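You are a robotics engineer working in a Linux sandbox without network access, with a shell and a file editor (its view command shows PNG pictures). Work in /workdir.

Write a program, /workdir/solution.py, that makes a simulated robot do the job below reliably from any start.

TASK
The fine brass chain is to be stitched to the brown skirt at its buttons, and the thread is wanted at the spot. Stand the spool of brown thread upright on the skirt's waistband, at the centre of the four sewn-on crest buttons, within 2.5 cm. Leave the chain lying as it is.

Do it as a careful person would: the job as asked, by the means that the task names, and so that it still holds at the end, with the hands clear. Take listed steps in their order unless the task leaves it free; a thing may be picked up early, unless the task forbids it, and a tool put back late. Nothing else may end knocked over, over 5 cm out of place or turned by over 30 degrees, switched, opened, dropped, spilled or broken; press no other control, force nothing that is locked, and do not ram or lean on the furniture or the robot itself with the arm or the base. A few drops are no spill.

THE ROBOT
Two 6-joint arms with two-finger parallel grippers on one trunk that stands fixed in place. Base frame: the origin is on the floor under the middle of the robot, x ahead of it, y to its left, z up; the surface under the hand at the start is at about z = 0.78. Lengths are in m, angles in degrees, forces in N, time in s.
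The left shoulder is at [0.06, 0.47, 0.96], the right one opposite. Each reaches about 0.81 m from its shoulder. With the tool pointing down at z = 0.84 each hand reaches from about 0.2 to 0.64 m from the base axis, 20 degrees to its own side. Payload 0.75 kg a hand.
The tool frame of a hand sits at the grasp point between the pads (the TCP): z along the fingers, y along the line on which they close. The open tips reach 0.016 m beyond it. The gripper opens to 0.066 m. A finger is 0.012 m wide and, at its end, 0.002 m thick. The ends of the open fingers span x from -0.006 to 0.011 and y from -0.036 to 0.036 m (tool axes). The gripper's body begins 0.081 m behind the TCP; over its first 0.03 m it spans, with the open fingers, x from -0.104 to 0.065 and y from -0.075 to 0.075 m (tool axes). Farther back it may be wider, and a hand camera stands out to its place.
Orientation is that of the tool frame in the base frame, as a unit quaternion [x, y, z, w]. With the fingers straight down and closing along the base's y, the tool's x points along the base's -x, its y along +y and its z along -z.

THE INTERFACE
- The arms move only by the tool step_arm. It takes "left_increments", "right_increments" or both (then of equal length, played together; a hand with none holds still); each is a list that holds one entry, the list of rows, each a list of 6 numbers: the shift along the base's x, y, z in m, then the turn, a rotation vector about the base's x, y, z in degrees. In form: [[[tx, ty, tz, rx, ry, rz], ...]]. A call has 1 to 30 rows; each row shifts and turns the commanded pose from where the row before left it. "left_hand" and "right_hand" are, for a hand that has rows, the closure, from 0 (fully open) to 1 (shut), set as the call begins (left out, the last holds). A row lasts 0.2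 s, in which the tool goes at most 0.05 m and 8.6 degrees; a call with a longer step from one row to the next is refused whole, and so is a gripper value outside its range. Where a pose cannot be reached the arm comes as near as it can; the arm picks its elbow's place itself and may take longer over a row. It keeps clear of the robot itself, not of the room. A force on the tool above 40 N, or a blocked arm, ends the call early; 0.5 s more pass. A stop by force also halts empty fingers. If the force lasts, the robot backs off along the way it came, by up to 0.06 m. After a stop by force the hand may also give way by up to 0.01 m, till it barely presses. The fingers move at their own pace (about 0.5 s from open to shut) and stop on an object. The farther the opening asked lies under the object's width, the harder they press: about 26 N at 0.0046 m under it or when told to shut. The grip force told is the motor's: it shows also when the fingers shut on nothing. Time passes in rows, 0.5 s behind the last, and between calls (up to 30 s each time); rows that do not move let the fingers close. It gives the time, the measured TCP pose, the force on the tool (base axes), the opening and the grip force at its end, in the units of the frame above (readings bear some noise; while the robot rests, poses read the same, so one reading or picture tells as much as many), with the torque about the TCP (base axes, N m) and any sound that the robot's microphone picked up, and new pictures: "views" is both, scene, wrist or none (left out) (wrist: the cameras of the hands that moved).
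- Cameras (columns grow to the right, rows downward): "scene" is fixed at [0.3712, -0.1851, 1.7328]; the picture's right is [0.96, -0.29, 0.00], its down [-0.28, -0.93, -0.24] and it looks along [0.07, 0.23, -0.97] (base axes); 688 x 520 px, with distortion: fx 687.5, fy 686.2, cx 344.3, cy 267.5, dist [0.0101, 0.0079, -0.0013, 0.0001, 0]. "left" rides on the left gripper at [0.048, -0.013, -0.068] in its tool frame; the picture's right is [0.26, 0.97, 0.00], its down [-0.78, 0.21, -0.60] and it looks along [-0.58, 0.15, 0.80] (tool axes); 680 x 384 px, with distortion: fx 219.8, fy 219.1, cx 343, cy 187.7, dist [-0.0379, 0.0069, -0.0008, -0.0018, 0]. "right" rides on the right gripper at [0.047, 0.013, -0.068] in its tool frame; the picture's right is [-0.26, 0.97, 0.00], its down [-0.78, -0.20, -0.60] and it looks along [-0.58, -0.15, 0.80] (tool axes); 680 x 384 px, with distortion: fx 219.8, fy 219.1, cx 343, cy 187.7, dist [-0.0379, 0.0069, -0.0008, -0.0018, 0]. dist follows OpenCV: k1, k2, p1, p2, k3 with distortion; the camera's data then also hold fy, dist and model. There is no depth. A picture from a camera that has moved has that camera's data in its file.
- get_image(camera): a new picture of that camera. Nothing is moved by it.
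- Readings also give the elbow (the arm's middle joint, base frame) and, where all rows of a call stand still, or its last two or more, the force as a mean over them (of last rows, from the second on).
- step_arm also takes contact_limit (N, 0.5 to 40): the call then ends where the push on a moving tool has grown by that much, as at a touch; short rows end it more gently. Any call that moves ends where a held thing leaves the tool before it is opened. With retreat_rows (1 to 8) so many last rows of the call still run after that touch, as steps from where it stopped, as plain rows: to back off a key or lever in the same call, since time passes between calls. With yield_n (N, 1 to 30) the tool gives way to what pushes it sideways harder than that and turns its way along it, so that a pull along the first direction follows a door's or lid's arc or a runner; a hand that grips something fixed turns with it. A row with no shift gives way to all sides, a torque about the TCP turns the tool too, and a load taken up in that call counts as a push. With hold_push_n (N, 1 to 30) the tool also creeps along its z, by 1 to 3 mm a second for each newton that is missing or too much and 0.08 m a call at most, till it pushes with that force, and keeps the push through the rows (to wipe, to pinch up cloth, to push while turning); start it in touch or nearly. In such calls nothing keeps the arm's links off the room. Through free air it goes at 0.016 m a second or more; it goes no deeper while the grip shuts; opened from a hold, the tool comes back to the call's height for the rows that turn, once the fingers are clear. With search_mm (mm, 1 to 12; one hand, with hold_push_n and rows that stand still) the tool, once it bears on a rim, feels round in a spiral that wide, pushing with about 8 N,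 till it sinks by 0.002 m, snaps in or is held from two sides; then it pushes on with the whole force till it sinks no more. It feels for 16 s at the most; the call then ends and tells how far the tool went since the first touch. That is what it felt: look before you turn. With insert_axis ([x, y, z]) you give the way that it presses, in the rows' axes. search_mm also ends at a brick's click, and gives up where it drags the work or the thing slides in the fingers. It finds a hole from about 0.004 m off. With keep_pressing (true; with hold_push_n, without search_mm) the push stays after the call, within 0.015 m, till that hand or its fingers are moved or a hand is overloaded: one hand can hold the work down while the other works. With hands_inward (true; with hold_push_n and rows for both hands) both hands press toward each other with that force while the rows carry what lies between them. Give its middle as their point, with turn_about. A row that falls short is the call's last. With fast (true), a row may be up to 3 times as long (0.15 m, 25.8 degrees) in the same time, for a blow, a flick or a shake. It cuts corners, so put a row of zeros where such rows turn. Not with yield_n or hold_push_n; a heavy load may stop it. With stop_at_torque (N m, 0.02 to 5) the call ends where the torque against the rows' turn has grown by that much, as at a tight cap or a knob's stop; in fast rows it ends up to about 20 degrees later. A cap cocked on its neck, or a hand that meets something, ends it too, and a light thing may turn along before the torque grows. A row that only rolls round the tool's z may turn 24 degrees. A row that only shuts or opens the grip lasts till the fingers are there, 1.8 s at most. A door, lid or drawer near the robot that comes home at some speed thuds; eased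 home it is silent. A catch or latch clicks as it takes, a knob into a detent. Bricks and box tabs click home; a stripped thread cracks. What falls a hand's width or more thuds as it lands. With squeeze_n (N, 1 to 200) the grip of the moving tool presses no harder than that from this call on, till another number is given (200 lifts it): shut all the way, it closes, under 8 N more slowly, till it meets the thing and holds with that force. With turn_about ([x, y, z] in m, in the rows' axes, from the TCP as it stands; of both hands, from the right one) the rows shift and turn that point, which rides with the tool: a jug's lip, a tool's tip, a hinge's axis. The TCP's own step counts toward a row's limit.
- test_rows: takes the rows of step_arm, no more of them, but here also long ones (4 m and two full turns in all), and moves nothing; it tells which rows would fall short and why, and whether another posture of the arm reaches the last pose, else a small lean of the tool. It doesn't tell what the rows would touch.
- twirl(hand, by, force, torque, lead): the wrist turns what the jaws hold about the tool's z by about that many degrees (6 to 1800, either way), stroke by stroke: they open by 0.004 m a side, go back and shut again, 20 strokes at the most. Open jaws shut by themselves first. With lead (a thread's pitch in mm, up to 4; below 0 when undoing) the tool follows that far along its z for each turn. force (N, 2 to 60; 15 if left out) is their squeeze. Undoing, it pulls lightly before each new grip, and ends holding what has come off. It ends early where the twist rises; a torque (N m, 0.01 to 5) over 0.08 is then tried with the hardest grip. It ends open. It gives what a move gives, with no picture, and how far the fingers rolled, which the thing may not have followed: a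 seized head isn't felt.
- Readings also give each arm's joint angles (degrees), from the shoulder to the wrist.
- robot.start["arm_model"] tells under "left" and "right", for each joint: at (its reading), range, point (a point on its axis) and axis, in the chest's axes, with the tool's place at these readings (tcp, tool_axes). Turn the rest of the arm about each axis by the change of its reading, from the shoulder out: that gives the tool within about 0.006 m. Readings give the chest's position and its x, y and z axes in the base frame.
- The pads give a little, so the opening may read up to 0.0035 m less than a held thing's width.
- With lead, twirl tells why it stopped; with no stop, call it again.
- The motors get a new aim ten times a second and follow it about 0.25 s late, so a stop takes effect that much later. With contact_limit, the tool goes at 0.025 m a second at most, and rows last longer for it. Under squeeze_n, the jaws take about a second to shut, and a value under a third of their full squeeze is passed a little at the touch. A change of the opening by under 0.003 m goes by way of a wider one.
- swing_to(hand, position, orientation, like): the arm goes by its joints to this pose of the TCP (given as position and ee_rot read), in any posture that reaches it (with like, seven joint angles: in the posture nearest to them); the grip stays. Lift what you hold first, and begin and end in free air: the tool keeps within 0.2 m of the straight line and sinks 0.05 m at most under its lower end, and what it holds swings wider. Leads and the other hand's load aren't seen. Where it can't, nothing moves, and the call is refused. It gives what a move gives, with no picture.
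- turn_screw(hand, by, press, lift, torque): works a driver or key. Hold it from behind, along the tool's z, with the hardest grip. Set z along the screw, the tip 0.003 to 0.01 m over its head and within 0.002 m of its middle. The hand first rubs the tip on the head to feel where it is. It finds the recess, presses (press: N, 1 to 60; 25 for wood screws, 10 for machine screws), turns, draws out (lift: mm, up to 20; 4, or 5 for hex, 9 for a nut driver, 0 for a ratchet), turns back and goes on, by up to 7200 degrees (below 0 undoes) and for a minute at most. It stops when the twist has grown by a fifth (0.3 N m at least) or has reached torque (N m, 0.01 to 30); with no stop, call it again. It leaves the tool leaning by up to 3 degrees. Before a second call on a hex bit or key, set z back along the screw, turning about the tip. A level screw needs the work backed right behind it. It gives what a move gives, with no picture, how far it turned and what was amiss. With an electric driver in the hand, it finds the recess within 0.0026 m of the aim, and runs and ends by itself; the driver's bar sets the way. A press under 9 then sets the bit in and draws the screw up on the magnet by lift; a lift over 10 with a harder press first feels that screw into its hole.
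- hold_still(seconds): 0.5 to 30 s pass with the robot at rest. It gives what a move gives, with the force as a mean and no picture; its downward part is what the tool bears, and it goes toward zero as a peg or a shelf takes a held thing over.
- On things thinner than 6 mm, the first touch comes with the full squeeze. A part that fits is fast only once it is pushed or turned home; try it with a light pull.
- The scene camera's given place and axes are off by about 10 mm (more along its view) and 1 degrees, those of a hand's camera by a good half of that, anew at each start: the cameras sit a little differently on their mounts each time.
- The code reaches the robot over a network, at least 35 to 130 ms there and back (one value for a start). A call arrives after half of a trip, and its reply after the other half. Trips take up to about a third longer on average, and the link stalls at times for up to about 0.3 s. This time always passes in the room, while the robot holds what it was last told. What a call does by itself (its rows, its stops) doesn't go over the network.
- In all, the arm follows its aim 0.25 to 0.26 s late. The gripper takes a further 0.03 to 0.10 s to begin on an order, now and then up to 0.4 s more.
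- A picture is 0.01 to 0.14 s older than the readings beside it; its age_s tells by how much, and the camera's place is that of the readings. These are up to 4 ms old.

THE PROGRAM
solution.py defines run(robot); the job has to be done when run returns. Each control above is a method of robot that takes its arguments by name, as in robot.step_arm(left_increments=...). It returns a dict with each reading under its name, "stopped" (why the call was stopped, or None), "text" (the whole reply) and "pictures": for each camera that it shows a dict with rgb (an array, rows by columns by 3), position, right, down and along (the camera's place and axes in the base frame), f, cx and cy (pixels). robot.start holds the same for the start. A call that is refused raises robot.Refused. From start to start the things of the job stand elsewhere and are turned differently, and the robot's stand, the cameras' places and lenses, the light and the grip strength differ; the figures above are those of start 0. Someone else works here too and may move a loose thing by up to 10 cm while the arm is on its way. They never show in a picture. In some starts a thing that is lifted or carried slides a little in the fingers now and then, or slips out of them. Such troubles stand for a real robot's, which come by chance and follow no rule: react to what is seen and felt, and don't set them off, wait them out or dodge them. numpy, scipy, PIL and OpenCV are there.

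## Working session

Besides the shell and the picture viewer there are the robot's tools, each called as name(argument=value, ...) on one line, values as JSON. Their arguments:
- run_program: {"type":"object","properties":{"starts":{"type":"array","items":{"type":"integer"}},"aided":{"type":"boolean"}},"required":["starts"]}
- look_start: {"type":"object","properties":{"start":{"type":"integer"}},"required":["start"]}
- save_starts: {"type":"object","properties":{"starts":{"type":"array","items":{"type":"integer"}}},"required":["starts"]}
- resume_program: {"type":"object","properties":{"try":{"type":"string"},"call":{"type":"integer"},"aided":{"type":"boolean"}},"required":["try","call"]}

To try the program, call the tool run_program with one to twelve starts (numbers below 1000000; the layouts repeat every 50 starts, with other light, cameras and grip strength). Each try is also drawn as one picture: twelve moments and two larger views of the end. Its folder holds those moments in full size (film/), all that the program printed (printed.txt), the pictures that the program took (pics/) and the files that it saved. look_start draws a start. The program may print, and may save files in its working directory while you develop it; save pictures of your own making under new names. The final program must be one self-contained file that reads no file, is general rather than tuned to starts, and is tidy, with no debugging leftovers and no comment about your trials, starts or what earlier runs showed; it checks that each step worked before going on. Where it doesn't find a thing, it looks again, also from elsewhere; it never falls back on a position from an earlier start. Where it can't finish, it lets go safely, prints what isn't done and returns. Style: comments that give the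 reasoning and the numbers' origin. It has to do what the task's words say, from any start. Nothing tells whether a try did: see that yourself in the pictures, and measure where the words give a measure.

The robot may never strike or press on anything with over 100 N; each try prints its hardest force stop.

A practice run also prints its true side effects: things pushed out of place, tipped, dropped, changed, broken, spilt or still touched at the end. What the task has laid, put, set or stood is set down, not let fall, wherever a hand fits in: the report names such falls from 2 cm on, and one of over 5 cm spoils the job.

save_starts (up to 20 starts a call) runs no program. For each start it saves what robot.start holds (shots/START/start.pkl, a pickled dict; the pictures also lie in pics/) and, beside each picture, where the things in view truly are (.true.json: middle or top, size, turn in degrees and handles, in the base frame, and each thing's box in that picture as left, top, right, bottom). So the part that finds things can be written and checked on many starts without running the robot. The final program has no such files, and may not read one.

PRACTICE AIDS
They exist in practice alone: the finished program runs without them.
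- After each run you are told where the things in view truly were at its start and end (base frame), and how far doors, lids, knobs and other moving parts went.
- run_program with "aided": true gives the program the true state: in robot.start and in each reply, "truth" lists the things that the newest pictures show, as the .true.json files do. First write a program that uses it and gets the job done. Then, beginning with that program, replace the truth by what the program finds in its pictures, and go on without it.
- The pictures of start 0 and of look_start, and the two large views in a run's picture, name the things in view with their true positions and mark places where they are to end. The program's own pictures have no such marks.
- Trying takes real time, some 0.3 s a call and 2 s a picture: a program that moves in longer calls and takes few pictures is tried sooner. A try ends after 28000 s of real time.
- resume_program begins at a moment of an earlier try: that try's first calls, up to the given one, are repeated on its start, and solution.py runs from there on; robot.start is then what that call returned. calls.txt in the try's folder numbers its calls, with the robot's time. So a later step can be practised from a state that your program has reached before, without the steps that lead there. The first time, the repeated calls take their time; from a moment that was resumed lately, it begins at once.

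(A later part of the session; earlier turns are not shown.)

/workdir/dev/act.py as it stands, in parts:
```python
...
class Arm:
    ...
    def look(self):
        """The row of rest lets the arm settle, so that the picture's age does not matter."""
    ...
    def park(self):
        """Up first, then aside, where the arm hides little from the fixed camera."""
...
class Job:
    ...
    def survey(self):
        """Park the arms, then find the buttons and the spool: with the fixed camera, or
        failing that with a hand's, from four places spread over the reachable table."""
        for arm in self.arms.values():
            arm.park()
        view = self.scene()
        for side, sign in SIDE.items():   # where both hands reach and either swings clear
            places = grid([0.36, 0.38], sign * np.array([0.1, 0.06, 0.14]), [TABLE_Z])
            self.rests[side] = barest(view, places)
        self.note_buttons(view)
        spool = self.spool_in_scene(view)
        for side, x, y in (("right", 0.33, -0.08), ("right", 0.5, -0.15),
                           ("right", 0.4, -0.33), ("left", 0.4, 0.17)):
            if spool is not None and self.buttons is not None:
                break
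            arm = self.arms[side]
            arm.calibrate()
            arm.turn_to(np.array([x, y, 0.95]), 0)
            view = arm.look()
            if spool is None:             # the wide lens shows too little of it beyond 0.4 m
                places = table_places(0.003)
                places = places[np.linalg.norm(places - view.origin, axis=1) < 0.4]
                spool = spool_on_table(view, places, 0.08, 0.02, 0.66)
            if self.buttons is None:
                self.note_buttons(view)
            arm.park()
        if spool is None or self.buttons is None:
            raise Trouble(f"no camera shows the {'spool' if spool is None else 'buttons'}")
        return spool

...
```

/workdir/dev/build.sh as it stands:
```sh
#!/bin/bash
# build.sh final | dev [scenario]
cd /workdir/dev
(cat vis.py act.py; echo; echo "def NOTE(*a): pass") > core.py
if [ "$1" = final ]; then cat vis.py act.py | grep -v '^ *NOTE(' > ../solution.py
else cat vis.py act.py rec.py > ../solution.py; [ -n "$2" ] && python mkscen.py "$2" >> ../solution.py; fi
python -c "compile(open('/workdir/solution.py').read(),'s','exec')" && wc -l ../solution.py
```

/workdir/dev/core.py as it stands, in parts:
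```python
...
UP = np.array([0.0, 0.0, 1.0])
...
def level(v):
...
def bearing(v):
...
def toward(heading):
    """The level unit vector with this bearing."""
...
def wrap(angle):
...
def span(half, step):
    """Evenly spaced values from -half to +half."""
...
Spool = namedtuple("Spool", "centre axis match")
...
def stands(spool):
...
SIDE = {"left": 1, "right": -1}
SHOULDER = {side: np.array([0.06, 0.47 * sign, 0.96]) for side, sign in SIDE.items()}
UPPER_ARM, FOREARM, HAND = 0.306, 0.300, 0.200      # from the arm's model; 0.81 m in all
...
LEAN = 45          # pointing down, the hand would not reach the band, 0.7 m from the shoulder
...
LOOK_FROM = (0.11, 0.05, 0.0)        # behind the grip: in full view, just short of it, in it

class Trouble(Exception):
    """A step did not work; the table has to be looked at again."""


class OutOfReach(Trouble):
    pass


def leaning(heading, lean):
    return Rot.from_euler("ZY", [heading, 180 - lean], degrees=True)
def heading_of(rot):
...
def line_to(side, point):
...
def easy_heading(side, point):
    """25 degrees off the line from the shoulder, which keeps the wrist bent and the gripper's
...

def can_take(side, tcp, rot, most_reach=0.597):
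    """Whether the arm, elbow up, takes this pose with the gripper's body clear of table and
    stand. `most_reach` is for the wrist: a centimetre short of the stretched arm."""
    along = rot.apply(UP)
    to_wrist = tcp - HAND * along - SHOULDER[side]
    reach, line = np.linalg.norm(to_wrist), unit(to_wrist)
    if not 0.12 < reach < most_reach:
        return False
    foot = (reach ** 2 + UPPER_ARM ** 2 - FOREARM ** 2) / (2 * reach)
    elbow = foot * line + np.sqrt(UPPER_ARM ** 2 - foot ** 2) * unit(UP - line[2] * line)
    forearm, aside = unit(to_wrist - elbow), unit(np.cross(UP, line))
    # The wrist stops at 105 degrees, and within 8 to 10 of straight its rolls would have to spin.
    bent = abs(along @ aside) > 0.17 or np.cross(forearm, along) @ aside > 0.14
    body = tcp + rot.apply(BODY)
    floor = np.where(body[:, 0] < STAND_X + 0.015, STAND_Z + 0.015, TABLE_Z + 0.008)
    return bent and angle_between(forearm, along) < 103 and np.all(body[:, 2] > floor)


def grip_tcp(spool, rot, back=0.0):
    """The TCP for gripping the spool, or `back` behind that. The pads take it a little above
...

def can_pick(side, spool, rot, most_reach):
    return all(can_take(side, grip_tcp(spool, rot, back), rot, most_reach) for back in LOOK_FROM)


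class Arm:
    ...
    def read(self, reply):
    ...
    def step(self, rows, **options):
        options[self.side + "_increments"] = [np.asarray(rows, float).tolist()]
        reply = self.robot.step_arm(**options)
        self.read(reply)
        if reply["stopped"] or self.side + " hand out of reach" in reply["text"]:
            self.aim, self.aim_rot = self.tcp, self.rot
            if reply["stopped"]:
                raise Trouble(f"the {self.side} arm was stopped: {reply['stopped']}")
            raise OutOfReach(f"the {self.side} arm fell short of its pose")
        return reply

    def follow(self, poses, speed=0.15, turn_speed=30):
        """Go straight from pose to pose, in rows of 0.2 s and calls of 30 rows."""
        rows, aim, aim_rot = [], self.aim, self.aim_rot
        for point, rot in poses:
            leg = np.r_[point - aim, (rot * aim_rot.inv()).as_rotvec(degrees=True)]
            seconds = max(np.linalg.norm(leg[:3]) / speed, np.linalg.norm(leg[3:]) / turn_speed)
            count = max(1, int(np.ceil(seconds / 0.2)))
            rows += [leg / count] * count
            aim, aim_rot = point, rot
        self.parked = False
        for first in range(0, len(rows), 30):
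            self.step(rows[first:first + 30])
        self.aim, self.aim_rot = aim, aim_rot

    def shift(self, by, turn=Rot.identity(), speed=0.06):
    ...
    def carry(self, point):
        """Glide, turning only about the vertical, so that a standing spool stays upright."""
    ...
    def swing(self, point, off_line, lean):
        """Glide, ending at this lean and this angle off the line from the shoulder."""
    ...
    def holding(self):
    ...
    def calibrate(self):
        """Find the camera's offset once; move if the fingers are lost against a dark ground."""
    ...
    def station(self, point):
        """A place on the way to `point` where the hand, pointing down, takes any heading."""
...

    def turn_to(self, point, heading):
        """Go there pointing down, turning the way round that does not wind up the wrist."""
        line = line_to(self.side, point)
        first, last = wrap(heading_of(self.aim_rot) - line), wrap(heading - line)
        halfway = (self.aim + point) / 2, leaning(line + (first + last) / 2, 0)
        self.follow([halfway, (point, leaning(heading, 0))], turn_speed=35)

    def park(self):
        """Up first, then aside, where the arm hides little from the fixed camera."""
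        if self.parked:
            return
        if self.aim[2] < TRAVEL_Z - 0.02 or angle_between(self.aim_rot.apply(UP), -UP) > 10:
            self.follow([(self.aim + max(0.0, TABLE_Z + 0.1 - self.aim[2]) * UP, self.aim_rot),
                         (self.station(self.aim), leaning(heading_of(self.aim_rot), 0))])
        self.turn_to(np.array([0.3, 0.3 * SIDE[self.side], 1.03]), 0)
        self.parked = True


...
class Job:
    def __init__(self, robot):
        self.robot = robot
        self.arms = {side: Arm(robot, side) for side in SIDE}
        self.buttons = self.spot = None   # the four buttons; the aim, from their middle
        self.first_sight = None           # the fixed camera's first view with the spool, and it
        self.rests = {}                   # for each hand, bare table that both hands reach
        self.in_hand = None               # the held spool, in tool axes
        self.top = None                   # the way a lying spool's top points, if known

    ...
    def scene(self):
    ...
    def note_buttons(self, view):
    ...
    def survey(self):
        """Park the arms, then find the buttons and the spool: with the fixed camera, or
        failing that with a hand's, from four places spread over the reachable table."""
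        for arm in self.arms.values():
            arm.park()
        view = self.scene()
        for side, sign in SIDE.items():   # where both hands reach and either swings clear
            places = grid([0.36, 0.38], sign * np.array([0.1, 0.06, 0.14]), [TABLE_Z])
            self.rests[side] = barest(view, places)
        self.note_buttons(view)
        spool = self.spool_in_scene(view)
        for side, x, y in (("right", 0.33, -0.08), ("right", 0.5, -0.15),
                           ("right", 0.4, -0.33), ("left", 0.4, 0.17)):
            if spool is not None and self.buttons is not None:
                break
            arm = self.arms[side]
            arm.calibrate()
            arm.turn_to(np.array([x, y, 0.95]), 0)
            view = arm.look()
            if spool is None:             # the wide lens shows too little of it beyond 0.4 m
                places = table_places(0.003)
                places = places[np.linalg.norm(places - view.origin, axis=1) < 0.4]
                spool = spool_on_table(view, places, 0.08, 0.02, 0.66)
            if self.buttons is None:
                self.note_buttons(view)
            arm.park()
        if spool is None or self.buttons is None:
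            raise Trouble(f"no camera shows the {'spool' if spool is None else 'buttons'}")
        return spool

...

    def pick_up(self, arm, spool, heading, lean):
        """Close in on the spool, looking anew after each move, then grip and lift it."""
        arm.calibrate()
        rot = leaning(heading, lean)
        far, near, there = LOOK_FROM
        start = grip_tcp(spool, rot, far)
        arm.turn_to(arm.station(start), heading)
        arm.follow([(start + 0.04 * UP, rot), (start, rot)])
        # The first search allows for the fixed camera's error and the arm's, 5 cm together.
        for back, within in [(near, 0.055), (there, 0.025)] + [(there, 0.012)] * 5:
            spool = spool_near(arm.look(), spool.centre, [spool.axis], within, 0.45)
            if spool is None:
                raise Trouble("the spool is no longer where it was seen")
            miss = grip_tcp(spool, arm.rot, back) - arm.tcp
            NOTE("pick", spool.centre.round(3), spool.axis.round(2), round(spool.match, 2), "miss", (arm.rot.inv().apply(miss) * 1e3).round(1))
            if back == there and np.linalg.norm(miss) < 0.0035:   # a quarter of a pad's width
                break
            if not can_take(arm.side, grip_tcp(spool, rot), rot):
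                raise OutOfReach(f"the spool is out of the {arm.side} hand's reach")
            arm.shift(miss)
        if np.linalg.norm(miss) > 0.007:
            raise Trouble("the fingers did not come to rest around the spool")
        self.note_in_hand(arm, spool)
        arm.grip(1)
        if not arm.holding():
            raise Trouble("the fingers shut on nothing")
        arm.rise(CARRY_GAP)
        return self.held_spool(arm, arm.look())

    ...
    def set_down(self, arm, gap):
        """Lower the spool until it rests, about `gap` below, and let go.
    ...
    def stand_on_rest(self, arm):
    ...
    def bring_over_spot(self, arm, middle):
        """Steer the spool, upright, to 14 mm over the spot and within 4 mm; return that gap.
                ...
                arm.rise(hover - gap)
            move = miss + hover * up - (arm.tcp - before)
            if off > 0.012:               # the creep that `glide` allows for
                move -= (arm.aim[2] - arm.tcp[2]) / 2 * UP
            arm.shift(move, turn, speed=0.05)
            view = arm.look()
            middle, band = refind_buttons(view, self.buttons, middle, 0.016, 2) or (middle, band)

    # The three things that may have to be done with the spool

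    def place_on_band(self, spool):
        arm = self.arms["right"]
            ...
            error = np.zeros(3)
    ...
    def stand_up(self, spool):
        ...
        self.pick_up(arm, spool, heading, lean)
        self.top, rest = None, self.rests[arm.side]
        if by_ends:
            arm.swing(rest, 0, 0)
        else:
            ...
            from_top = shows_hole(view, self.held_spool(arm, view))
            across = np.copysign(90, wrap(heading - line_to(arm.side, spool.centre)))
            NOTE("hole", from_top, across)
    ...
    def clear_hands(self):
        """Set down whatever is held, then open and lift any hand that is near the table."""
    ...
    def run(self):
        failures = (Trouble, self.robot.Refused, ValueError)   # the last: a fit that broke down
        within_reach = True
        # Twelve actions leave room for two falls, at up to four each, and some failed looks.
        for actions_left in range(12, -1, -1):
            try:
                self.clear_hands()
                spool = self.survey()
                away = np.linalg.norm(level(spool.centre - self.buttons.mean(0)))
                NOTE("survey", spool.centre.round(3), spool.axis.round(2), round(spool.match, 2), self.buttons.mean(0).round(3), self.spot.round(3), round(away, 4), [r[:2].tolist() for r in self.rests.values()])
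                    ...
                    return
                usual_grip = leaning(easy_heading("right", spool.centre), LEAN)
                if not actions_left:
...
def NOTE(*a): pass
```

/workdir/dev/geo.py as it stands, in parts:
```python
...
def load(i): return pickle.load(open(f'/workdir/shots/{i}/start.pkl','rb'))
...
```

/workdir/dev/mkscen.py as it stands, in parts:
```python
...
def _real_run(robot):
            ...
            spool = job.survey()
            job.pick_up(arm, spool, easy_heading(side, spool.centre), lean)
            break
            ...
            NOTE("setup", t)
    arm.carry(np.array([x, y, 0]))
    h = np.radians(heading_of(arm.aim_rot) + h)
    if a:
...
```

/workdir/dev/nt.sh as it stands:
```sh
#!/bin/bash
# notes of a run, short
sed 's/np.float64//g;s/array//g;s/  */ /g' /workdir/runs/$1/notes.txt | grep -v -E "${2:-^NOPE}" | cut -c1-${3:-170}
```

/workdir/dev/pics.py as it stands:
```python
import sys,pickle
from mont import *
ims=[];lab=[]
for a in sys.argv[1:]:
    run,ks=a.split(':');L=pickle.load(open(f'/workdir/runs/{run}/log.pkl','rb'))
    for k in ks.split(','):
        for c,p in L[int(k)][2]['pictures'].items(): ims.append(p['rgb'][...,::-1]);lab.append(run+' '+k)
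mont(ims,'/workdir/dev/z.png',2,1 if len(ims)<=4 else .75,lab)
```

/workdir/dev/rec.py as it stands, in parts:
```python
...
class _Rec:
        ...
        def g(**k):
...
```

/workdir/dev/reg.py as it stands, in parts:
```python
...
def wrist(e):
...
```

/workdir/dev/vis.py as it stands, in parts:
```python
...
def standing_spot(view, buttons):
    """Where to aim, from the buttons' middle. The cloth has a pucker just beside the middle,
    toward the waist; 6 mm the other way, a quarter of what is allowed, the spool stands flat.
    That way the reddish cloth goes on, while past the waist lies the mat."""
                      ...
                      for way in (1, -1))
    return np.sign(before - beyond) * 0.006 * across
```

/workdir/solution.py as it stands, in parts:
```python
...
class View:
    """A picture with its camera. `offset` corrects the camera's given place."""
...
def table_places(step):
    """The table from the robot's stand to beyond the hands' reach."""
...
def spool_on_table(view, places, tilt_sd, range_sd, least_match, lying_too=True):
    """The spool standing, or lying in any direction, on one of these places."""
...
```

```bash
cd /workdir/dev; python - <<'E'
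s=open('act.py').read()
def rep(a,b):
    global s
    assert s.count(a)==1,(s.count(a),a)
    s=s.replace(a,b)
rep('''

class OutOfReach(Trouble):
    pass
''','')
rep('''def can_take(side, tcp, rot, most_reach=0.597):
    """Whether the arm, elbow up, takes this pose with the gripper's body clear of table and
    stand. `most_reach` is for the wrist: a centimetre short of the stretched arm."""
''','''def can_take(side, tcp, rot):
    """Whether the arm, elbow up, takes this pose with the gripper's body clear of table and
    stand. The wrist has to stay a centimetre short of where the arm is stretched."""
''')
rep("if not 0.12 < reach < most_reach:","if not 0.12 < reach < UPPER_ARM + FOREARM - 0.009:")
rep('''def can_pick(side, spool, rot, most_reach):
    return all(can_take(side, grip_tcp(spool, rot, back), rot, most_reach) for back in LOOK_FROM)
''','''def standing_grips(spool):
    """Grips for a standing spool, best first. Only the right hand reaches the band. Close to
    the robot a hand has to turn further, until it comes from the side away from the stand."""
    return [Grip(side, easy_heading(side, spool.centre) - SIDE[side] * further, LEAN)
            for side in ("right", "left") for further in (0, 25, 50)]


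def lying_grips(spool, top):
    """Grips for a lying spool, best first: along it rather than by its ends, from its top if
    that is known, and no more askew than need be. Up to 18 degrees the pads square it up."""
    ranked = []
    for side, quarter, askew in itertools.product(SIDE, range(4), span(18, 9)):
        heading, by_ends = bearing(spool.axis) + 90 * quarter + askew, quarter % 2 == 1
        if abs(wrap(heading - line_to(side, spool.centre))) < 115:   # or the wrist winds up
            from_foot = top is not None and top @ toward(heading) > 0.5
            out = np.linalg.norm(spool.centre - SHOULDER[side])
            for lean in (0, 25, LEAN) if by_ends else (LEAN,):
                strain = abs(askew) + lean / 10 + 40 * out   # 10 cm weigh as 4 degrees askew
                ranked.append((from_foot, by_ends, strain, Grip(side, heading, lean)))
    return [grip for *_, grip in sorted(ranked)]
''')
rep('''

class Trouble(Exception):''','''
Grip = namedtuple("Grip", "side heading lean")


class Trouble(Exception):''')
rep('''            if reply["stopped"]:
                raise Trouble(f"the {self.side} arm was stopped: {reply['stopped']}")
            raise OutOfReach(f"the {self.side} arm fell short of its pose")
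''','''            raise Trouble(f"the {self.side} arm stopped: {reply['stopped'] or 'out of reach'}")
''')
rep('''    def follow(self, poses, speed=0.15, turn_speed=30):
        """Go straight from pose to pose, in rows of 0.2 s and calls of 30 rows."""
        rows, aim, aim_rot = [], self.aim, self.aim_rot
        for point, rot in poses:
            leg = np.r_[point - aim, (rot * aim_rot.inv()).as_rotvec(degrees=True)]
            seconds = max(np.linalg.norm(leg[:3]) / speed, np.linalg.norm(leg[3:]) / turn_speed)
            count = max(1, int(np.ceil(seconds / 0.2)))
            rows += [leg / count] * count
            aim, aim_rot = point, rot
        self.parked = False
        for first in range(0, len(rows), 30):
            self.step(rows[first:first + 30])
        self.aim, self.aim_rot = aim, aim_rot
''','''    def legs(self, poses):
        """One long row for the way to each of these poses."""
        befores = [(self.aim, self.aim_rot)] + poses
        return np.array([np.r_[point - start, (rot * start_rot.inv()).as_rotvec(degrees=True)]
                         for (start, start_rot), (point, rot) in zip(befores, poses)])

    def follow(self, poses, speed=0.15, turn_speed=32):
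        """Go straight from pose to pose, in rows of 0.2 s and calls of 30 rows. The speeds
        are at most three quarters of what a row allows."""
        rows = []
        for leg in self.legs(poses):
            seconds = max(np.linalg.norm(leg[:3]) / speed, np.linalg.norm(leg[3:]) / turn_speed)
            count = max(1, int(np.ceil(seconds / 0.2)))
            rows += [leg / count] * count
        self.parked = False
        for first in range(0, len(rows), 30):
            self.step(rows[first:first + 30])
        self.aim, self.aim_rot = poses[-1]
''')
rep('''    def turn_to(self, point, heading):
        """Go there pointing down, turning the way round that does not wind up the wrist."""
        line = line_to(self.side, point)
        first, last = wrap(heading_of(self.aim_rot) - line), wrap(heading - line)
        halfway = (self.aim + point) / 2, leaning(line + (first + last) / 2, 0)
        self.follow([halfway, (point, leaning(heading, 0))], turn_speed=35)
''','''    def way_to(self, point, heading):
        """Poses that lead there pointing down, turning the way that spares the wrist's range."""
        line = line_to(self.side, point)
        halfway = line + (wrap(heading_of(self.aim_rot) - line) + wrap(heading - line)) / 2
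        return [((self.aim + point) / 2, leaning(halfway, 0)), (point, leaning(heading, 0))]

    def approach(self, spool, rot):
        """Poses that lead from above to the first look at the spool."""
        point = grip_tcp(spool, rot, LOOK_FROM[0])
        return self.way_to(self.station(point), heading_of(rot)) + [(point + 0.04 * UP, rot), (point, rot)]

    def can_pick(self, spool, rot):
        """The robot's own test, which knows its body, has the last word."""
        if not all(can_take(self.side, grip_tcp(spool, rot, back), rot) for back in LOOK_FROM):
            return False
        rows = self.legs(self.approach(spool, rot) + [(grip_tcp(spool, rot), rot)])
        reply = self.robot.test_rows(**{self.side + "_increments": [rows.tolist()]})
        return "fall short" not in reply["text"]
''')
rep("self.turn_to(np.array([0.3, 0.3 * SIDE[self.side], 1.03]), 0)","self.follow(self.way_to(np.array([0.3, 0.3 * SIDE[self.side], 1.03]), 0))")
rep("arm.turn_to(np.array([x, y, 0.95]), 0)","arm.follow(arm.way_to(np.array([x, y, 0.95]), 0))")
rep('''        self.in_hand = None               # the held''','''        self.tried = []                   # the grips tried so far, each with the spool's place
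        self.in_hand = None               # the held''')
rep('''    def pick_up(self, arm, spool, heading, lean):
        """Close in on the spool, looking anew after each move, then grip and lift it."""
        arm.calibrate()
        rot = leaning(heading, lean)
        far, near, there = LOOK_FROM
        start = grip_tcp(spool, rot, far)
        arm.turn_to(arm.station(start), heading)
        arm.follow([(start + 0.04 * UP, rot), (start, rot)])
''','''    def choose_grip(self, spool, grips):
        """The first grip in reach of those least tried at this place: after a failure the hand
        thus comes, and looks, from elsewhere."""
        def times_tried(grip):
            return sum(old.side == grip.side and abs(wrap(old.heading - grip.heading)) < 12
                       and np.linalg.norm(place - spool.centre) < 0.02 for old, place in self.tried)

        for grip in sorted(grips, key=times_tried):
            if self.arms[grip.side].can_pick(spool, leaning(grip.heading, grip.lean)):
                self.tried.append((grip, spool.centre))
                NOTE("grip", grip.side, round(wrap(grip.heading - line_to(grip.side, spool.centre))), grip.lean)
                return grip
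        raise Trouble("neither hand reaches the spool")

    def pick_up(self, spool, grip):
        """Close in on the spool, looking anew after each move, then grip and lift it."""
        arm, rot = self.arms[grip.side], leaning(grip.heading, grip.lean)
        arm.calibrate()
        arm.follow(arm.approach(spool, rot))
        _, near, there = LOOK_FROM
''')
rep('''raise OutOfReach(f"the spool is out''','''raise Trouble(f"the spool is out''')
a=s.index("    # The three things that may");b=s.index("        self.top, rest = None")
s=s[:a]+'''    def bring_to_band(self, spool):
        """Take a standing spool to the band, or with the left hand to where the right reaches."""
        grip = self.choose_grip(spool, standing_grips(spool))
        arm, taken = self.arms[grip.side], self.pick_up(spool, grip)
        if arm.side == "left":
            return self.stand_on_rest(arm)
        # Where the hand found the spool tells the fixed camera's error, unless it was moved.
        error = level(taken.centre - spool.centre)
        if np.linalg.norm(error) > 0.04:
            error = np.zeros(3)
        self.note_buttons(self.scene())   # the skirt, too, may have been moved meanwhile
        try:
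            gap = self.bring_over_spot(arm, self.buttons.mean(0) + error)
        except Trouble:
            if arm.holding():             # bare table is the place for a fresh grip
                self.stand_on_rest(arm)
            raise
        self.set_down(arm, gap)

    def stand_up(self, spool):
        """Stand a lying spool up, hole on top, or lay it where that can be done next.

        Taken from its top end, it stands once the lean has swung from 45 to -35 degrees; the
        last 10, which would bring the gripper's body onto the table, it settles by itself.
        Across the line from the shoulder the wrist can swing so, and reach either end.
        """
        grip = self.choose_grip(spool, lying_grips(spool, self.top))
        self.pick_up(spool, grip)
        arm = self.arms[grip.side]
'''+s[b:]
rep('''        if by_ends:
            arm.swing(rest, 0, 0)''','''        if abs(spool.axis @ toward(grip.heading)) < 0.7:   # held by its ends
            arm.swing(rest, 0, 0)''')
rep("wrap(heading - line_to(arm.side, spool.centre)))","wrap(grip.heading - line_to(arm.side, spool.centre)))")
rep('''        within_reach = True
        # Twelve''','''        # Twelve''')
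a=s.index("                usual_grip = ");b=s.index("        try:\n            self.clear_hands()\n            for arm")
s=s[:a]+'''                if actions_left and stands(spool):
                    self.bring_to_band(spool)
                elif actions_left:
                    self.stand_up(spool)
            except failures as trouble:
                print(f"Trouble: {trouble}.")
'''+s[b:]
rep('''        return self.way_to(self.station(point), heading_of(rot)) + [(point + 0.04 * UP, rot), (point, rot)]
''','''        above = self.way_to(self.station(point), heading_of(rot))
        return above + [(point + 0.04 * UP, rot), (point, rot)]
''')
open('act.py','w').write(s)
m=open('mkscen.py').read()
m=m.replace("job.pick_up(arm, spool, easy_heading(side, spool.centre), lean)","job.pick_up(spool, Grip(side, easy_heading(side, spool.centre), 45))")
m=m.replace("    arm.carry(np.array([x, y, 0]))\n","""    if lean != 45:
        arm.carry(np.array([0.33, y, 0]))
        arm.swing(np.array([0.33, y, 0]), -SIDE[side] * lean, 45)
        arm.swing(np.array([x, y, 0]), -SIDE[side] * lean, 45)
    else:
        arm.carry(np.array([x, y, 0]))
""")
open('mkscen.py','w').write(m)
E
./build.sh final; python - <<'E'
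from core import *
import core
for sx in (0.18,0.205):
  core.STAND_X=sx
  for x in [0.6,0.51,0.42,0.36,0.33,0.30,0.28,0.26,0.24,0.22,0.20]:
    row=''
    for y in np.arange(0.30,-0.25,-0.03):
        s=Spool(np.array([x,y,0.803]),UP,1)
        ok=[i for i,g in enumerate(standing_grips(s)) if all(can_take(g.side,grip_tcp(s,leaning(g.heading,g.lean),b),leaning(g.heading,g.lean)) for b in LOOK_FROM)]
        row+=''.join(map(str,ok)).ljust(7)
    print('%.2f'%x,row)
  print()
E
```

```text
1060 ../solution.py
0.60 345    345    345    345    34     34     34     34     34     034    0134   013    01     01     01     01     01     012    012    
0.51 345    345    345    345    345    345    345    01345  01345  0134   0134   0134   01234  01234  012    012    012    012    012    
0.42 345    345    345    345    345    01345  01345  01345  01345  01345  012345 01234  01234  01234  01234  01234  012    012    012    
0.36 345    345    345    345    01345  01345  01345  01345  012345 012345 012345 012345 012345 01234  01234  01234  01234  012    012    
0.33 345    345    345    0345   01345  01345  01345  01345  012345 012345 012345 012345 012345 01234  01234  01234  01234  0123   012    
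0.30 45     45     45     145    1345   01345  01345  012345 012345 012345 012345 012345 012345 012345 01234  01234  0124   124    12     
0.28 45     45     45     145    145    145    0145   01245  012345 012345 012345 012345 012345 12345  1234   124    124    124    12     
0.26 5      5      45     145    145    145    145    1245   1245   1245   1245   1245   1245   1245   124    124    124    124    12     
0.24 5      5      5      45     45     145    145    1245   1245   1245   1245   1245   1245   1245   124    124    12     12     2      
0.22 5      5      5      5      5      15     145    1245   1245   1245   1245   1245   1245   1245   124    24     2      2      2      
0.20 5      5      5      5      5      5      125    125    125    125    25     245    245    245    245    2      2      2      2      

0.60 345    345    345    345    34     34     34     34     34     034    0134   013    01     01     01     01     01     012    012    
0.51 345    345    345    345    345    345    345    01345  01345  0134   0134   0134   01234  01234  012    012    012    012    012    
0.42 345    345    345    345    345    01345  01345  01345  01345  01345  012345 01234  01234  01234  01234  01234  012    012    012    
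0.36 345    345    345    345    01345  01345  01345  01345  012345 012345 012345 012345 012345 01234  01234  01234  01234  012    012    
0.33 45     45     45     45     1345   1345   01345  01345  012345 012345 012345 012345 012345 01234  01234  0124   0124   12     12     
0.30 5      45     45     145    145    145    145    01245  01245  01245  012345 12345  12345  12345  124    124    124    124    12     
0.28 5      5      5      45     45     145    145    1245   1245   1245   1245   1245   1245   1245   124    124    12     12     2      
0.26 5      5      5      5      5      145    145    1245   1245   1245   1245   1245   1245   1245   124    124    2      2      2      
0.24 5      5      5      5      5      5      15     125    125    1245   1245   1245   245    245    24     2      2      2      2      
0.22        5      5      5      5      5      5      25     25     25     25     25     25     25     2      2      2      2      2      
0.20                      5      5      5      25     25     25     25     25     25     25     25     25     2      2      2             
```

```bash
cd /workdir/dev; ./build.sh dev "{22:(0.225,0.09,0,0,'right',60),23:(0.225,-0.07,0,0,'right',75),24:(0.235,0.2,0,0,'left',75),25:(0.66,-0.125,0,0)}"
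```

```text
1130 ../solution.py
```

run_program(starts=[22,23,24,25], aided=true)

```text
start 22: the program ran to its end; ended at 119 s after 84 calls; force stops 0; side effects: none; picture: runs/015_start22/film.png
truly, at the start (base frame, m): thread spool middle [0.34, 0.065, 0.801], turned 107.0 degrees; gathered skirt middle [0.742, -0.105, 0.786], its own corners [[0.598, 0.048, 0.789], [0.614, -0.262, 0.789], [0.997, -0.377, 0.783], [0.99, 0.156, 0.783]], 100% lying open; fine brass chain middle [0.668, -0.038, 0.788]; spare crest button middle [0.515, 0.26, 0.785], turned 40.0 degrees; sewn crest button middle [0.627, -0.155, 0.787], turned -93.0 degrees; sewn crest button middle [0.62, -0.061, 0.786], turned -89.0 degrees; spare crest button middle [0.53, 0.3, 0.785], turned -70.0 degrees; sewn crest button middle [0.661, -0.154, 0.786], turned -97.0 degrees; sewn crest button middle [0.655, -0.059, 0.786], turned -58.0 degrees; spare crest button middle [0.585, 0.31, 0.785], turned -150.0 degrees; chain-nose pliers grip middle [0.714, -0.222, 0.788], turned to 20.8 degrees (shut 21.0, open 0.0); chain-nose pliers middle [0.73, -0.205, 0.787], turned 135.0 degrees
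truly, at the end (base frame, m): thread spool middle [0.648, -0.106, 0.805], turned 74.0 degrees; gathered skirt middle [0.742, -0.105, 0.786], its own corners [[0.598, 0.048, 0.789], [0.614, -0.262, 0.789], [0.997, -0.377, 0.783], [0.99, 0.155, 0.783]], 100% lying open; fine brass chain middle [0.668, -0.038, 0.788]; spare crest button middle [0.515, 0.26, 0.785], turned 40.0 degrees; spare crest button middle [0.53, 0.3, 0.785], turned -70.0 degrees; spare crest button middle [0.585, 0.31, 0.785], turned -150.0 degrees; white dish middle [0.54, 0.46, 0.79], turned -90.0 degrees; large cog charm middle [0.585, -0.485, 0.783], turned -90.0 degrees; sewn crest button middle [0.627, -0.155, 0.787], turned -93.0 degrees
truly, parts that move: chain-nose pliers grip turns from 21 (shut) to 0 (open) degrees: 20.8 at the start, 20.8 to 20.8 on the way, 20.8 at the end; chain-nose pliers grip turns from 17 (shut) to 0 (open) degrees: 17 at the start, 17 to 17 on the way, 17 at the end; chain-nose pliers grip turns from 21 (shut) to 0 (open) degrees: 20.8 at the start, 20.8 to 20.8 on the way, 20.8 at the end; chain-nose pliers grip turns from 17 (shut) to 0 (open) degrees: 17 at the start, 17 to 17 on the way, 17 at the end
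Done: the spool stands 7 mm from the buttons' centre.

start 23: the program ran to its end; ended at 119 s after 80 calls; force stops 0; side effects: none; picture: runs/015_start23/film.png
truly, at the start (base frame, m): thread spool middle [0.395, 0.002, 0.801], turned -5.0 degrees; gathered skirt middle [0.742, -0.105, 0.786], its own corners [[0.598, 0.048, 0.789], [0.614, -0.262, 0.789], [0.997, -0.377, 0.783], [0.99, 0.156, 0.783]], 100% lying open; fine brass chain middle [0.668, -0.038, 0.788]; spare crest button middle [0.515, 0.26, 0.785], turned 40.0 degrees; spare crest button middle [0.53, 0.3, 0.785], turned -70.0 degrees; sewn crest button middle [0.62, -0.061, 0.786], turned -89.0 degrees; sewn crest button middle [0.655, -0.059, 0.786], turned -58.0 degrees; spare crest button middle [0.585, 0.31, 0.785], turned -150.0 degrees; sewn crest button middle [0.627, -0.155, 0.787], turned -93.0 degrees; chain-nose pliers middle [0.714, 0.014, 0.788], turned -103.0 degrees; sewn crest button middle [0.661, -0.154, 0.786], turned -97.0 degrees; chain-nose pliers grip middle [0.735, 0.011, 0.788], turned to 17.0 degrees (shut 17.0, open 0.0)
truly, at the end (base frame, m): thread spool middle [0.65, -0.11, 0.805], turned -20.0 degrees; gathered skirt middle [0.742, -0.105, 0.786], its own corners [[0.598, 0.048, 0.789], [0.614, -0.262, 0.789], [0.997, -0.377, 0.783], [0.99, 0.156, 0.783]], 100% lying open; fine brass chain middle [0.668, -0.038, 0.788]; spare crest button middle [0.515, 0.26, 0.785], turned 40.0 degrees; spare crest button middle [0.53, 0.3, 0.785], turned -70.0 degrees; spare crest button middle [0.585, 0.31, 0.785], turned -150.0 degrees; white dish middle [0.54, 0.46, 0.79], turned -90.0 degrees; large cog charm middle [0.585, -0.485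, 0.783], turned -90.0 degrees; sewn crest button middle [0.627, -0.155, 0.787], turned -93.0 degrees; small cog charm middle [0.61, -0.518, 0.783], turned -65.0 degrees
truly, parts that move: chain-nose pliers grip turns from 17 (shut) to 0 (open) degrees: 17 at the start, 17 to 17 on the way, 17 at the end; chain-nose pliers grip turns from 21 (shut) to 0 (open) degrees: 20.8 at the start, 20.8 to 20.8 on the way, 20.8 at the end; chain-nose pliers grip turns from 17 (shut) to 0 (open) degrees: 17 at the start, 17 to 17 on the way, 17 at the end; chain-nose pliers grip turns from 21 (shut) to 0 (open) degrees: 20.8 at the start, 20.8 to 20.8 on the way, 20.8 at the end
Done: the spool stands 10 mm from the buttons' centre.

start 24: the program ran to its end; ended at 207 s after 127 calls; force stops 0; side effects: none; picture: runs/015_start24/film.png
truly, at the start (base frame, m): thread spool middle [0.405, 0.148, 0.801], turned -169.0 degrees; gathered skirt middle [0.742, -0.105, 0.786], its own corners [[0.598, 0.048, 0.789], [0.614, -0.262, 0.789], [0.997, -0.377, 0.783], [0.99, 0.156, 0.783]], 100% lying open; fine brass chain middle [0.668, -0.038, 0.788]; sewn crest button middle [0.62, -0.061, 0.786], turned -89.0 degrees; sewn crest button middle [0.627, -0.155, 0.787], turned -93.0 degrees; sewn crest button middle [0.655, -0.059, 0.786], turned -58.0 degrees; sewn crest button middle [0.661, -0.154, 0.786], turned -97.0 degrees; spare crest button middle [0.515, 0.26, 0.785], turned 40.0 degrees; spare crest button middle [0.53, 0.3, 0.785], turned -70.0 degrees
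truly, at the end (base frame, m): thread spool middle [0.647, -0.102, 0.805], turned 131.0 degrees; gathered skirt middle [0.742, -0.105, 0.786], its own corners [[0.598, 0.048, 0.789], [0.614, -0.262, 0.789], [0.997, -0.377, 0.783], [0.99, 0.155, 0.783]], 100% lying open; fine brass chain middle [0.668, -0.038, 0.788]; spare crest button middle [0.515, 0.26, 0.785], turned 40.0 degrees; spare crest button middle [0.53, 0.3, 0.785], turned -70.0 degrees; spare crest button middle [0.585, 0.31, 0.785], turned -150.0 degrees; white dish middle [0.54, 0.46, 0.79], turned -90.0 degrees; large cog charm middle [0.585, -0.485, 0.783], turned -90.0 degrees; sewn crest button middle [0.627, -0.155, 0.787], turned -93.0 degrees
truly, parts that move: chain-nose pliers grip turns from 17 (shut) to 0 (open) degrees: 17 at the start, 17 to 17 on the way, 17 at the end; chain-nose pliers grip turns from 17 (shut) to 0 (open) degrees: 17 at the start, 17 to 17 on the way, 17 at the end; chain-nose pliers grip turns from 21 (shut) to 0 (open) degrees: 20.8 at the start, 20.8 to 20.8 on the way, 20.8 at the end
Trouble: the spool is out of the left hand's reach.
Done: the spool stands 8 mm from the buttons' centre.

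start 25: the program ran to its end; ended at 95 s after 65 calls; force stops 0; side effects: none; picture: runs/015_start25/film.png
truly, at the start (base frame, m): thread spool middle [0.395, 0.068, 0.801], turned -135.0 degrees; gathered skirt middle [0.742, -0.105, 0.786], its own corners [[0.598, 0.048, 0.789], [0.614, -0.262, 0.789], [0.997, -0.377, 0.783], [0.99, 0.156, 0.783]], 100% lying open; fine brass chain middle [0.668, -0.038, 0.788]; spare crest button middle [0.515, 0.26, 0.785], turned 40.0 degrees; spare crest button middle [0.53, 0.3, 0.785], turned -70.0 degrees; spare crest button middle [0.585, 0.31, 0.785], turned -150.0 degrees; sewn crest button middle [0.62, -0.061, 0.786], turned -89.0 degrees; sewn crest button middle [0.627, -0.155, 0.787], turned -93.0 degrees; sewn crest button middle [0.655, -0.059, 0.786], turned -58.0 degrees; sewn crest button middle [0.661, -0.154, 0.786], turned -97.0 degrees; chain-nose pliers middle [0.714, 0.014, 0.788], turned -103.0 degrees; white dish middle [0.54, 0.46, 0.79], turned -90.0 degrees; chain-nose pliers grip middle [0.735, 0.011, 0.788], turned to 17.0 degrees (shut 17.0, open 0.0)
truly, at the end (base frame, m): thread spool middle [0.646, -0.105, 0.807], turned -158.0 degrees; gathered skirt middle [0.742, -0.105, 0.786], its own corners [[0.598, 0.048, 0.789], [0.614, -0.262, 0.789], [0.997, -0.377, 0.783], [0.99, 0.155, 0.783]], 100% lying open; fine brass chain middle [0.668, -0.038, 0.788]; spare crest button middle [0.515, 0.26, 0.785], turned 40.0 degrees; spare crest button middle [0.53, 0.3, 0.785], turned -70.0 degrees; white dish middle [0.54, 0.46, 0.79], turned -90.0 degrees; spare crest button middle [0.585, 0.31, 0.785], turned -150.0 degrees; large cog charm middle [0.585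, -0.485, 0.783], turned -90.0 degrees; sewn crest button middle [0.627, -0.155, 0.787], turned -93.0 degrees; small cog charm middle [0.61, -0.518, 0.783], turned -65.0 degrees
truly, parts that move: chain-nose pliers grip turns from 17 (shut) to 0 (open) degrees: 17 at the start, 17 to 17 on the way, 17 at the end; chain-nose pliers grip turns from 17 (shut) to 0 (open) degrees: 17 at the start, 17 to 17 on the way, 17 at the end; chain-nose pliers grip turns from 21 (shut) to 0 (open) degrees: 20.8 at the start, 20.8 to 20.8 on the way, 20.8 at the end
Done: the spool stands 5 mm from the buttons' centre.
```

```bash
cd /workdir/dev; echo 25; ./nt.sh 015_start25 "table|calib" 190 | sed -n '/SCENARIO/,$p'; echo 24;  ./nt.sh 015_start24 "table|calib|leg|buttons" 150 | sed -n '/SCENARIO/,$p' | head -20; python pics.py 015_start25:$(python - <<'E'
import pickle
L=pickle.load(open('/workdir/runs/015_start25/log.pkl','rb'))
k=[i for i,(n,a,r) in enumerate(L) if r.get('pictures') and i]
print(','.join(map(str,k[-4:])))
E
)
```

```text
25
30 SCENARIO READY ([0.666, -0.117, 0.805], 0)
33 survey [ 0.662 -0.104 0.803] [ 0. -0.01 1. ] 0.97 [ 0.636 -0.095 0.788] [0.006 0. 0. ] 0.0274 [[0.36, 0.1], [0.36, -0.1]] ([0.666, -0.117, 0.805], 0)
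34 grip right 0 45 ([0.666, -0.117, 0.805], 0)
36 pick [ 0.671 -0.113 0.808] [-0.02 0.05 1. ] 0.86 miss [ -6.8 -14.3 62.8] ([0.666, -0.117, 0.805], 0)
38 pick [ 0.667 -0.115 0.807] [0. 0.06 1. ] 0.71 miss [-1.5 -1. 44.7] ([0.666, -0.117, 0.805], 0)
40 pick [ 0.665 -0.115 0.807] [-0.02 0.03 1. ] 0.68 miss [ 0.8 1.3 -0.7] ([0.666, -0.117, 0.805], 0)
45 held [ 0.0079 -0.0003 0.0076] [-0.74 -0.02 -0.67] 0.59 0.0223 ([0.663, -0.12, 0.837], 6)
47 leg [ 0.6146 -0.1226 0.8395] -0.009 ([0.613, -0.124, 0.828], 6)
48 buttons [0.67 1. 0.42 0.79] 0.117 ([0.613, -0.124, 0.829], 6)
48 held [ 0.0081 -0.0003 0.0075] [-0.74 -0.01 -0.67] 0.64 0.0223 ([0.613, -0.124, 0.829], 6)
48 place [ 30.7 16.3 -21.2] turn [ 0.5 -9.2 0.3] band [-1.7 -3.9 1.7] 0.0 ([0.613, -0.124, 0.829], 6)
50 buttons [0. 1. 0.42 0.5 ] 0.079 ([0.645, -0.108, 0.842], 7)
50 held [ 0.0079 -0.0001 0.0078] [-0.75 -0.01 -0.66] 0.66 0.0223 ([0.645, -0.108, 0.842], 7)
50 place [ 1.9 -1.2 -36.2] turn [0. 0. 0.] band [-2.2 -3.9 1. ] 1.6 ([0.645, -0.108, 0.842], 7)
52 buttons [0.54 1. 0.38 0.62] 0.097 ([0.646, -0.107, 0.822], 7)
52 held [ 0.008 -0.0002 0.0076] [-0.74 -0. -0.67] 0.59 0.0223 ([0.646, -0.107, 0.822], 7)
52 place [ 0.9 -1.8 -16. ] turn [0. 0. 0.] band [-2.3 -2.5 1.6] 3.4 ([0.646, -0.107, 0.822], 7)
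57 down [ 7.5 6. 1.5 0.6 -0.3] ([0.646, -0.105, 0.805], 7)
65 survey [ 0.641 -0.094 0.803] [-0.01 -0.01 1. ] 0.67 [ 0.636 -0.095 0.788] [0.006 0. 0. ] 0.0053 [[0.36, 0.1], [0.36, -0.1]] ([0.646, -0.105, 0.807], 6)
24
44 SCENARIO READY ([0.242, 0.196, 0.801], 0)
49 survey [0.24 0.186 0.804] [0. 0. 1.] 0.88 [ 0.644 -0.125 0.788] [0.006 0. 0. ] 0.5099 [[0.36, 0.1], [0.36, -0.1]] ([0.242, 0.196, 0.801], 0)
50 grip left -50 45 ([0.242, 0.196, 0.801], 0)
52 pick [0.23 0.193 0.803] [-0. 0.01 1. ] 0.83 miss [10.5 -7.2 63.4] ([0.242, 0.196, 0.801], 0)
55 survey [0.24 0.186 0.804] [0. 0. 1.] 0.87 [ 0.644 -0.125 0.788] [0.006 0. 0. ] 0.51 [[0.36, 0.1], [0.36, -0.1]] ([0.242, 0.196, 0.801], 0)
56 grip left -75 45 ([0.242, 0.196, 0.801], 0)
59 pick [0.231 0.201 0.804] [0.02 0.01 1. ] 0.82 miss [ 8.5 -12.9 62. ] ([0.242, 0.196, 0.801], 0)
61 pick [0.234 0.198 0.805] [ 0.01 -0.01 1. ] 0.72 miss [-1.8 3.7 50.9] ([0.242, 0.196, 0.801], 0)
63 pick [0.238 0.197 0.805] [ 0.02 -0. 1. ] 0.74 miss [ 2.4 3.5 -0.4] ([0.242, 0.196, 0.801], 0)
65 pick [0.238 0.197 0.805] [0.02 0.01 1. ] 0.72 miss [-0.1 4.2 -3.3] ([0.242, 0.196, 0.801], 0)
67 pick [0.237 0.197 0.805] [0.02 0.01 1. ] 0.73 miss [-0.8 -0.1 0.1] ([0.242, 0.196, 0.801], 0)
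71 held [ 0.0069 -0.0008 0.0081] [-0.71 -0.01 -0.7 ] 0.58 0.023 ([0.238, 0.197, 0.832], 1)
74 held [ 0.0074 -0.0006 0.0073] [-0.71 -0.03 -0.7 ] 0.67 0.023 ([0.364, 0.107, 0.836], 0)
80 down [11. 6.3 2.9 2.8 3. ] ([0.367, 0.107, 0.801], 0)
90 survey [0.366 0.095 0.804] [0. 0. 1.] 0.83 [ 0.644 -0.125 0.788] [0.006 0. 0. ] 0.3547 [[0.36, 0.14], [0.36, -0.1]] ([0.367, 0.107, 0.801], 0)
91 grip right 16 45 ([0.367, 0.107, 0.801], 0)
94 pick [0.363 0.113 0.795] [-0.02 0.04 1. ] 0.87 miss [ 0.2 2.4 83. ] ([0.367, 0.107, 0.801], 0)
96 pick [0.362 0.11 0.798] [0. 0.06 1. ] 0.79 miss [-10.1 0.5 44.4] ([0.367, 0.107, 0.801], 0)
98 pick [0.362 0.109 0.798] [-0. 0.03 1. ] 0.85 miss [ 0.5 -0.2 -0.1] ([0.367, 0.107, 0.801], 0)
102 held [ 0.0077 -0.0008 0.0078] [-0.72 0.03 -0.7 ] 0.65 0.0227 ([0.364, 0.105, 0.831], 2)
```

View /workdir/dev/z.png

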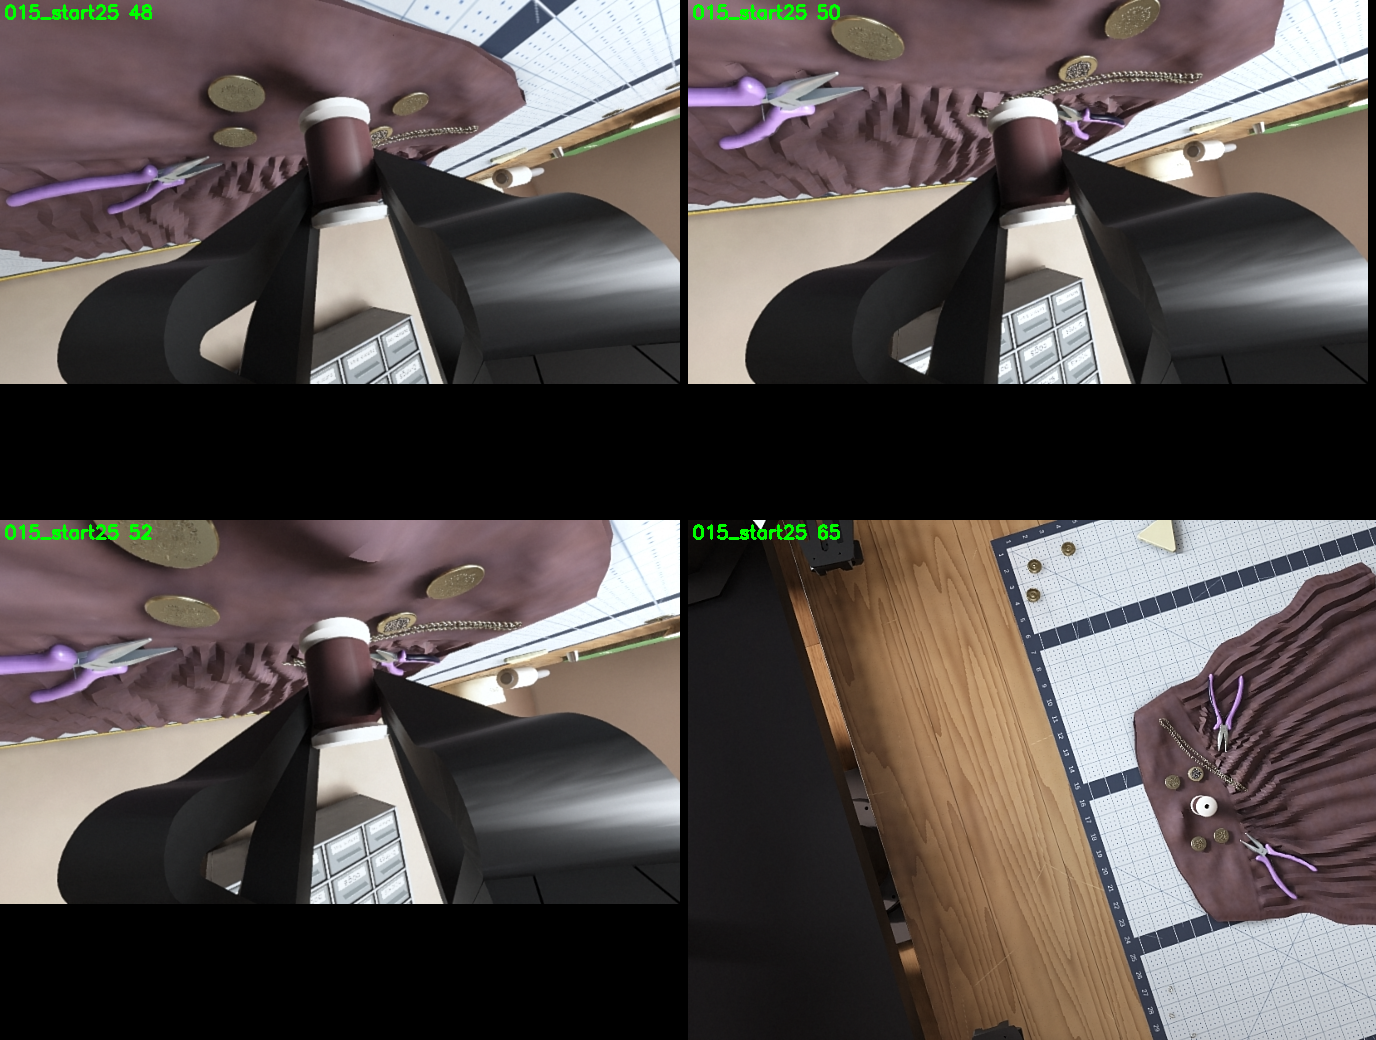

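```bash
cd /workdir/dev; cat > ends.py <<'E'
import pickle,glob,os,sys,numpy as np
R=[]
for d in sorted(glob.glob('/workdir/runs/*')):
    if not os.path.exists(d+'/log.pkl') or os.path.basename(d)<(sys.argv[1] if len(sys.argv)>1 else '005'): continue
    L=pickle.load(open(d+'/log.pkl','rb'))
    T=L[-1][2].get('truth',[])
    s=[t for t in T if t['name']=='thread spool'];k=[t for t in T if t['name']=='gathered skirt']
    if s and k and s[0]['centre'][0]>0.6:
        g=np.array(k[0]['centre'][:2])+[-0.101,-0.002]
        R.append((((np.array(s[0]['centre'][:2])-g)*1e3).round().astype(int).tolist(),s[0]['centre'][2],s[0]['tilt'],os.path.basename(d)))
for r in sorted(R): print(*r)
E
python ends.py
```

```text
[1, 4] 0.806 1 005_start6
[2, 5] 0.805 0 009_start19
[4, 1] 0.805 1 009_start16
[5, 2] 0.807 6 015_start25
[6, -3] 0.805 1 009_start18
[6, 0] 0.805 1 013_start20
[6, 4] 0.805 0 005_start3
[6, 5] 0.805 0 006_start3
[6, 5] 0.805 0 015_start24
[7, -6] 0.805 1 006_start7
[7, 1] 0.805 0 006_start9
[7, 1] 0.805 0 013_start21
[7, 1] 0.805 0 015_start22
[7, 3] 0.805 0 005_start4
[7, 4] 0.805 0 006_start14
[8, -3] 0.805 0 005_start2
[9, -3] 0.805 0 015_start23
[9, -1] 0.805 0 006_start8
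[10, -2] 0.805 0 009_start17
[11, 0] 0.805 0 006_start15
[11, 3] 0.805 0 006_start13
```

```bash
cd /workdir/dev; ls ../runs/009_start16; grep -h "^_SCEN" ../runs/009_start16/*.py; for s in 16 17 18 19; do ./nt.sh 009_start$s | grep -E "SCENARIO|stand up" | head -3; done; python - <<'E'
s=open('vis.py').read()
s=s.replace("toward the waist; 6 mm the other way, a quarter of what is allowed, the spool stands flat.","toward the waist; 8 mm the other way, a third of what is allowed, the spool stands flat.").replace("* 0.006 * across","* 0.008 * across")
open('vis.py','w').write(s)
E
```

```text
calls.txt
film
film.png
log.pkl
notes.txt
pics
printed.txt
solution.py
_SCEN = {(0.329, 0.021): (0.4, -0.05, 90, 40), (0.343, -0.039): (0.52, -0.08, 90, -35), (0.323, 0.019): (0.5, -0.1, 90, 40), (0.411, 0.031): (0.62, -0.12, 0, -30)}
30 SCENARIO READY ([0.404, -0.032, 0.794], 90)
36 stand up right 72.82889788634742 45 False ([0.404, -0.032, 0.794], 90)
67 stand up right 322.57128847727455 45 False ([0.364, -0.096, 0.794], 90)
30 SCENARIO READY ([0.524, -0.09, 0.797], 90)
36 stand up right 57.28434912955928 45 False ([0.524, -0.09, 0.797], 90)
47 stand up right 57.7177922438033 45 False ([0.524, -0.09, 0.797], 90)
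20 SCENARIO READY ([0.507, -0.077, 0.797], 90)
26 stand up right 65.0901610160849 45 False ([0.507, -0.077, 0.797], 90)
55 stand up right 323.7513263719264 45 False ([0.359, -0.1, 0.794], 90)
32 SCENARIO READY ([0.665, -0.137, 0.797], 90)
38 stand up right 347.30388450567574 45 False ([0.665, -0.137, 0.797], 90)
79 stand up right 141.54001896937658 45 False ([0.368, -0.099, 0.794], 90)
```

```bash
cd /workdir/dev; python - <<'E'
s=open('act.py').read()
a=s.index("            view = arm.look()\n            if spool is None:             # the wide");b=s.index("            arm.park()\n        if spool is None or")
s=s[:a]+'''            view, places = arm.look(), table_places(0.003)
            # The wide lens shows too little beyond 0.4 m. Both things are taken from this
            # picture if it shows them, so that their distance is free of the cameras' errors.
            places = places[np.linalg.norm(places - view.origin, axis=1) < 0.4]
            spool = spool_on_table(view, places, 0.08, 0.02, 0.66) or spool
            self.note_buttons(view)
            NOTE("wrist survey", spool, self.buttons is not None and self.buttons.mean(0).round(3))
'''+s[b:]
open('act.py','w').write(s)
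E
./build.sh dev; cat >> ../solution.py <<'E'

def _blind(self):
    p = dict(self.robot.get_image(camera="scene")["pictures"]["scene"])
    p["rgb"] = np.full_like(p["rgb"], 90)
    return View(p)
Job.scene = _blind
E
```

```text
1100 ../solution.py
```

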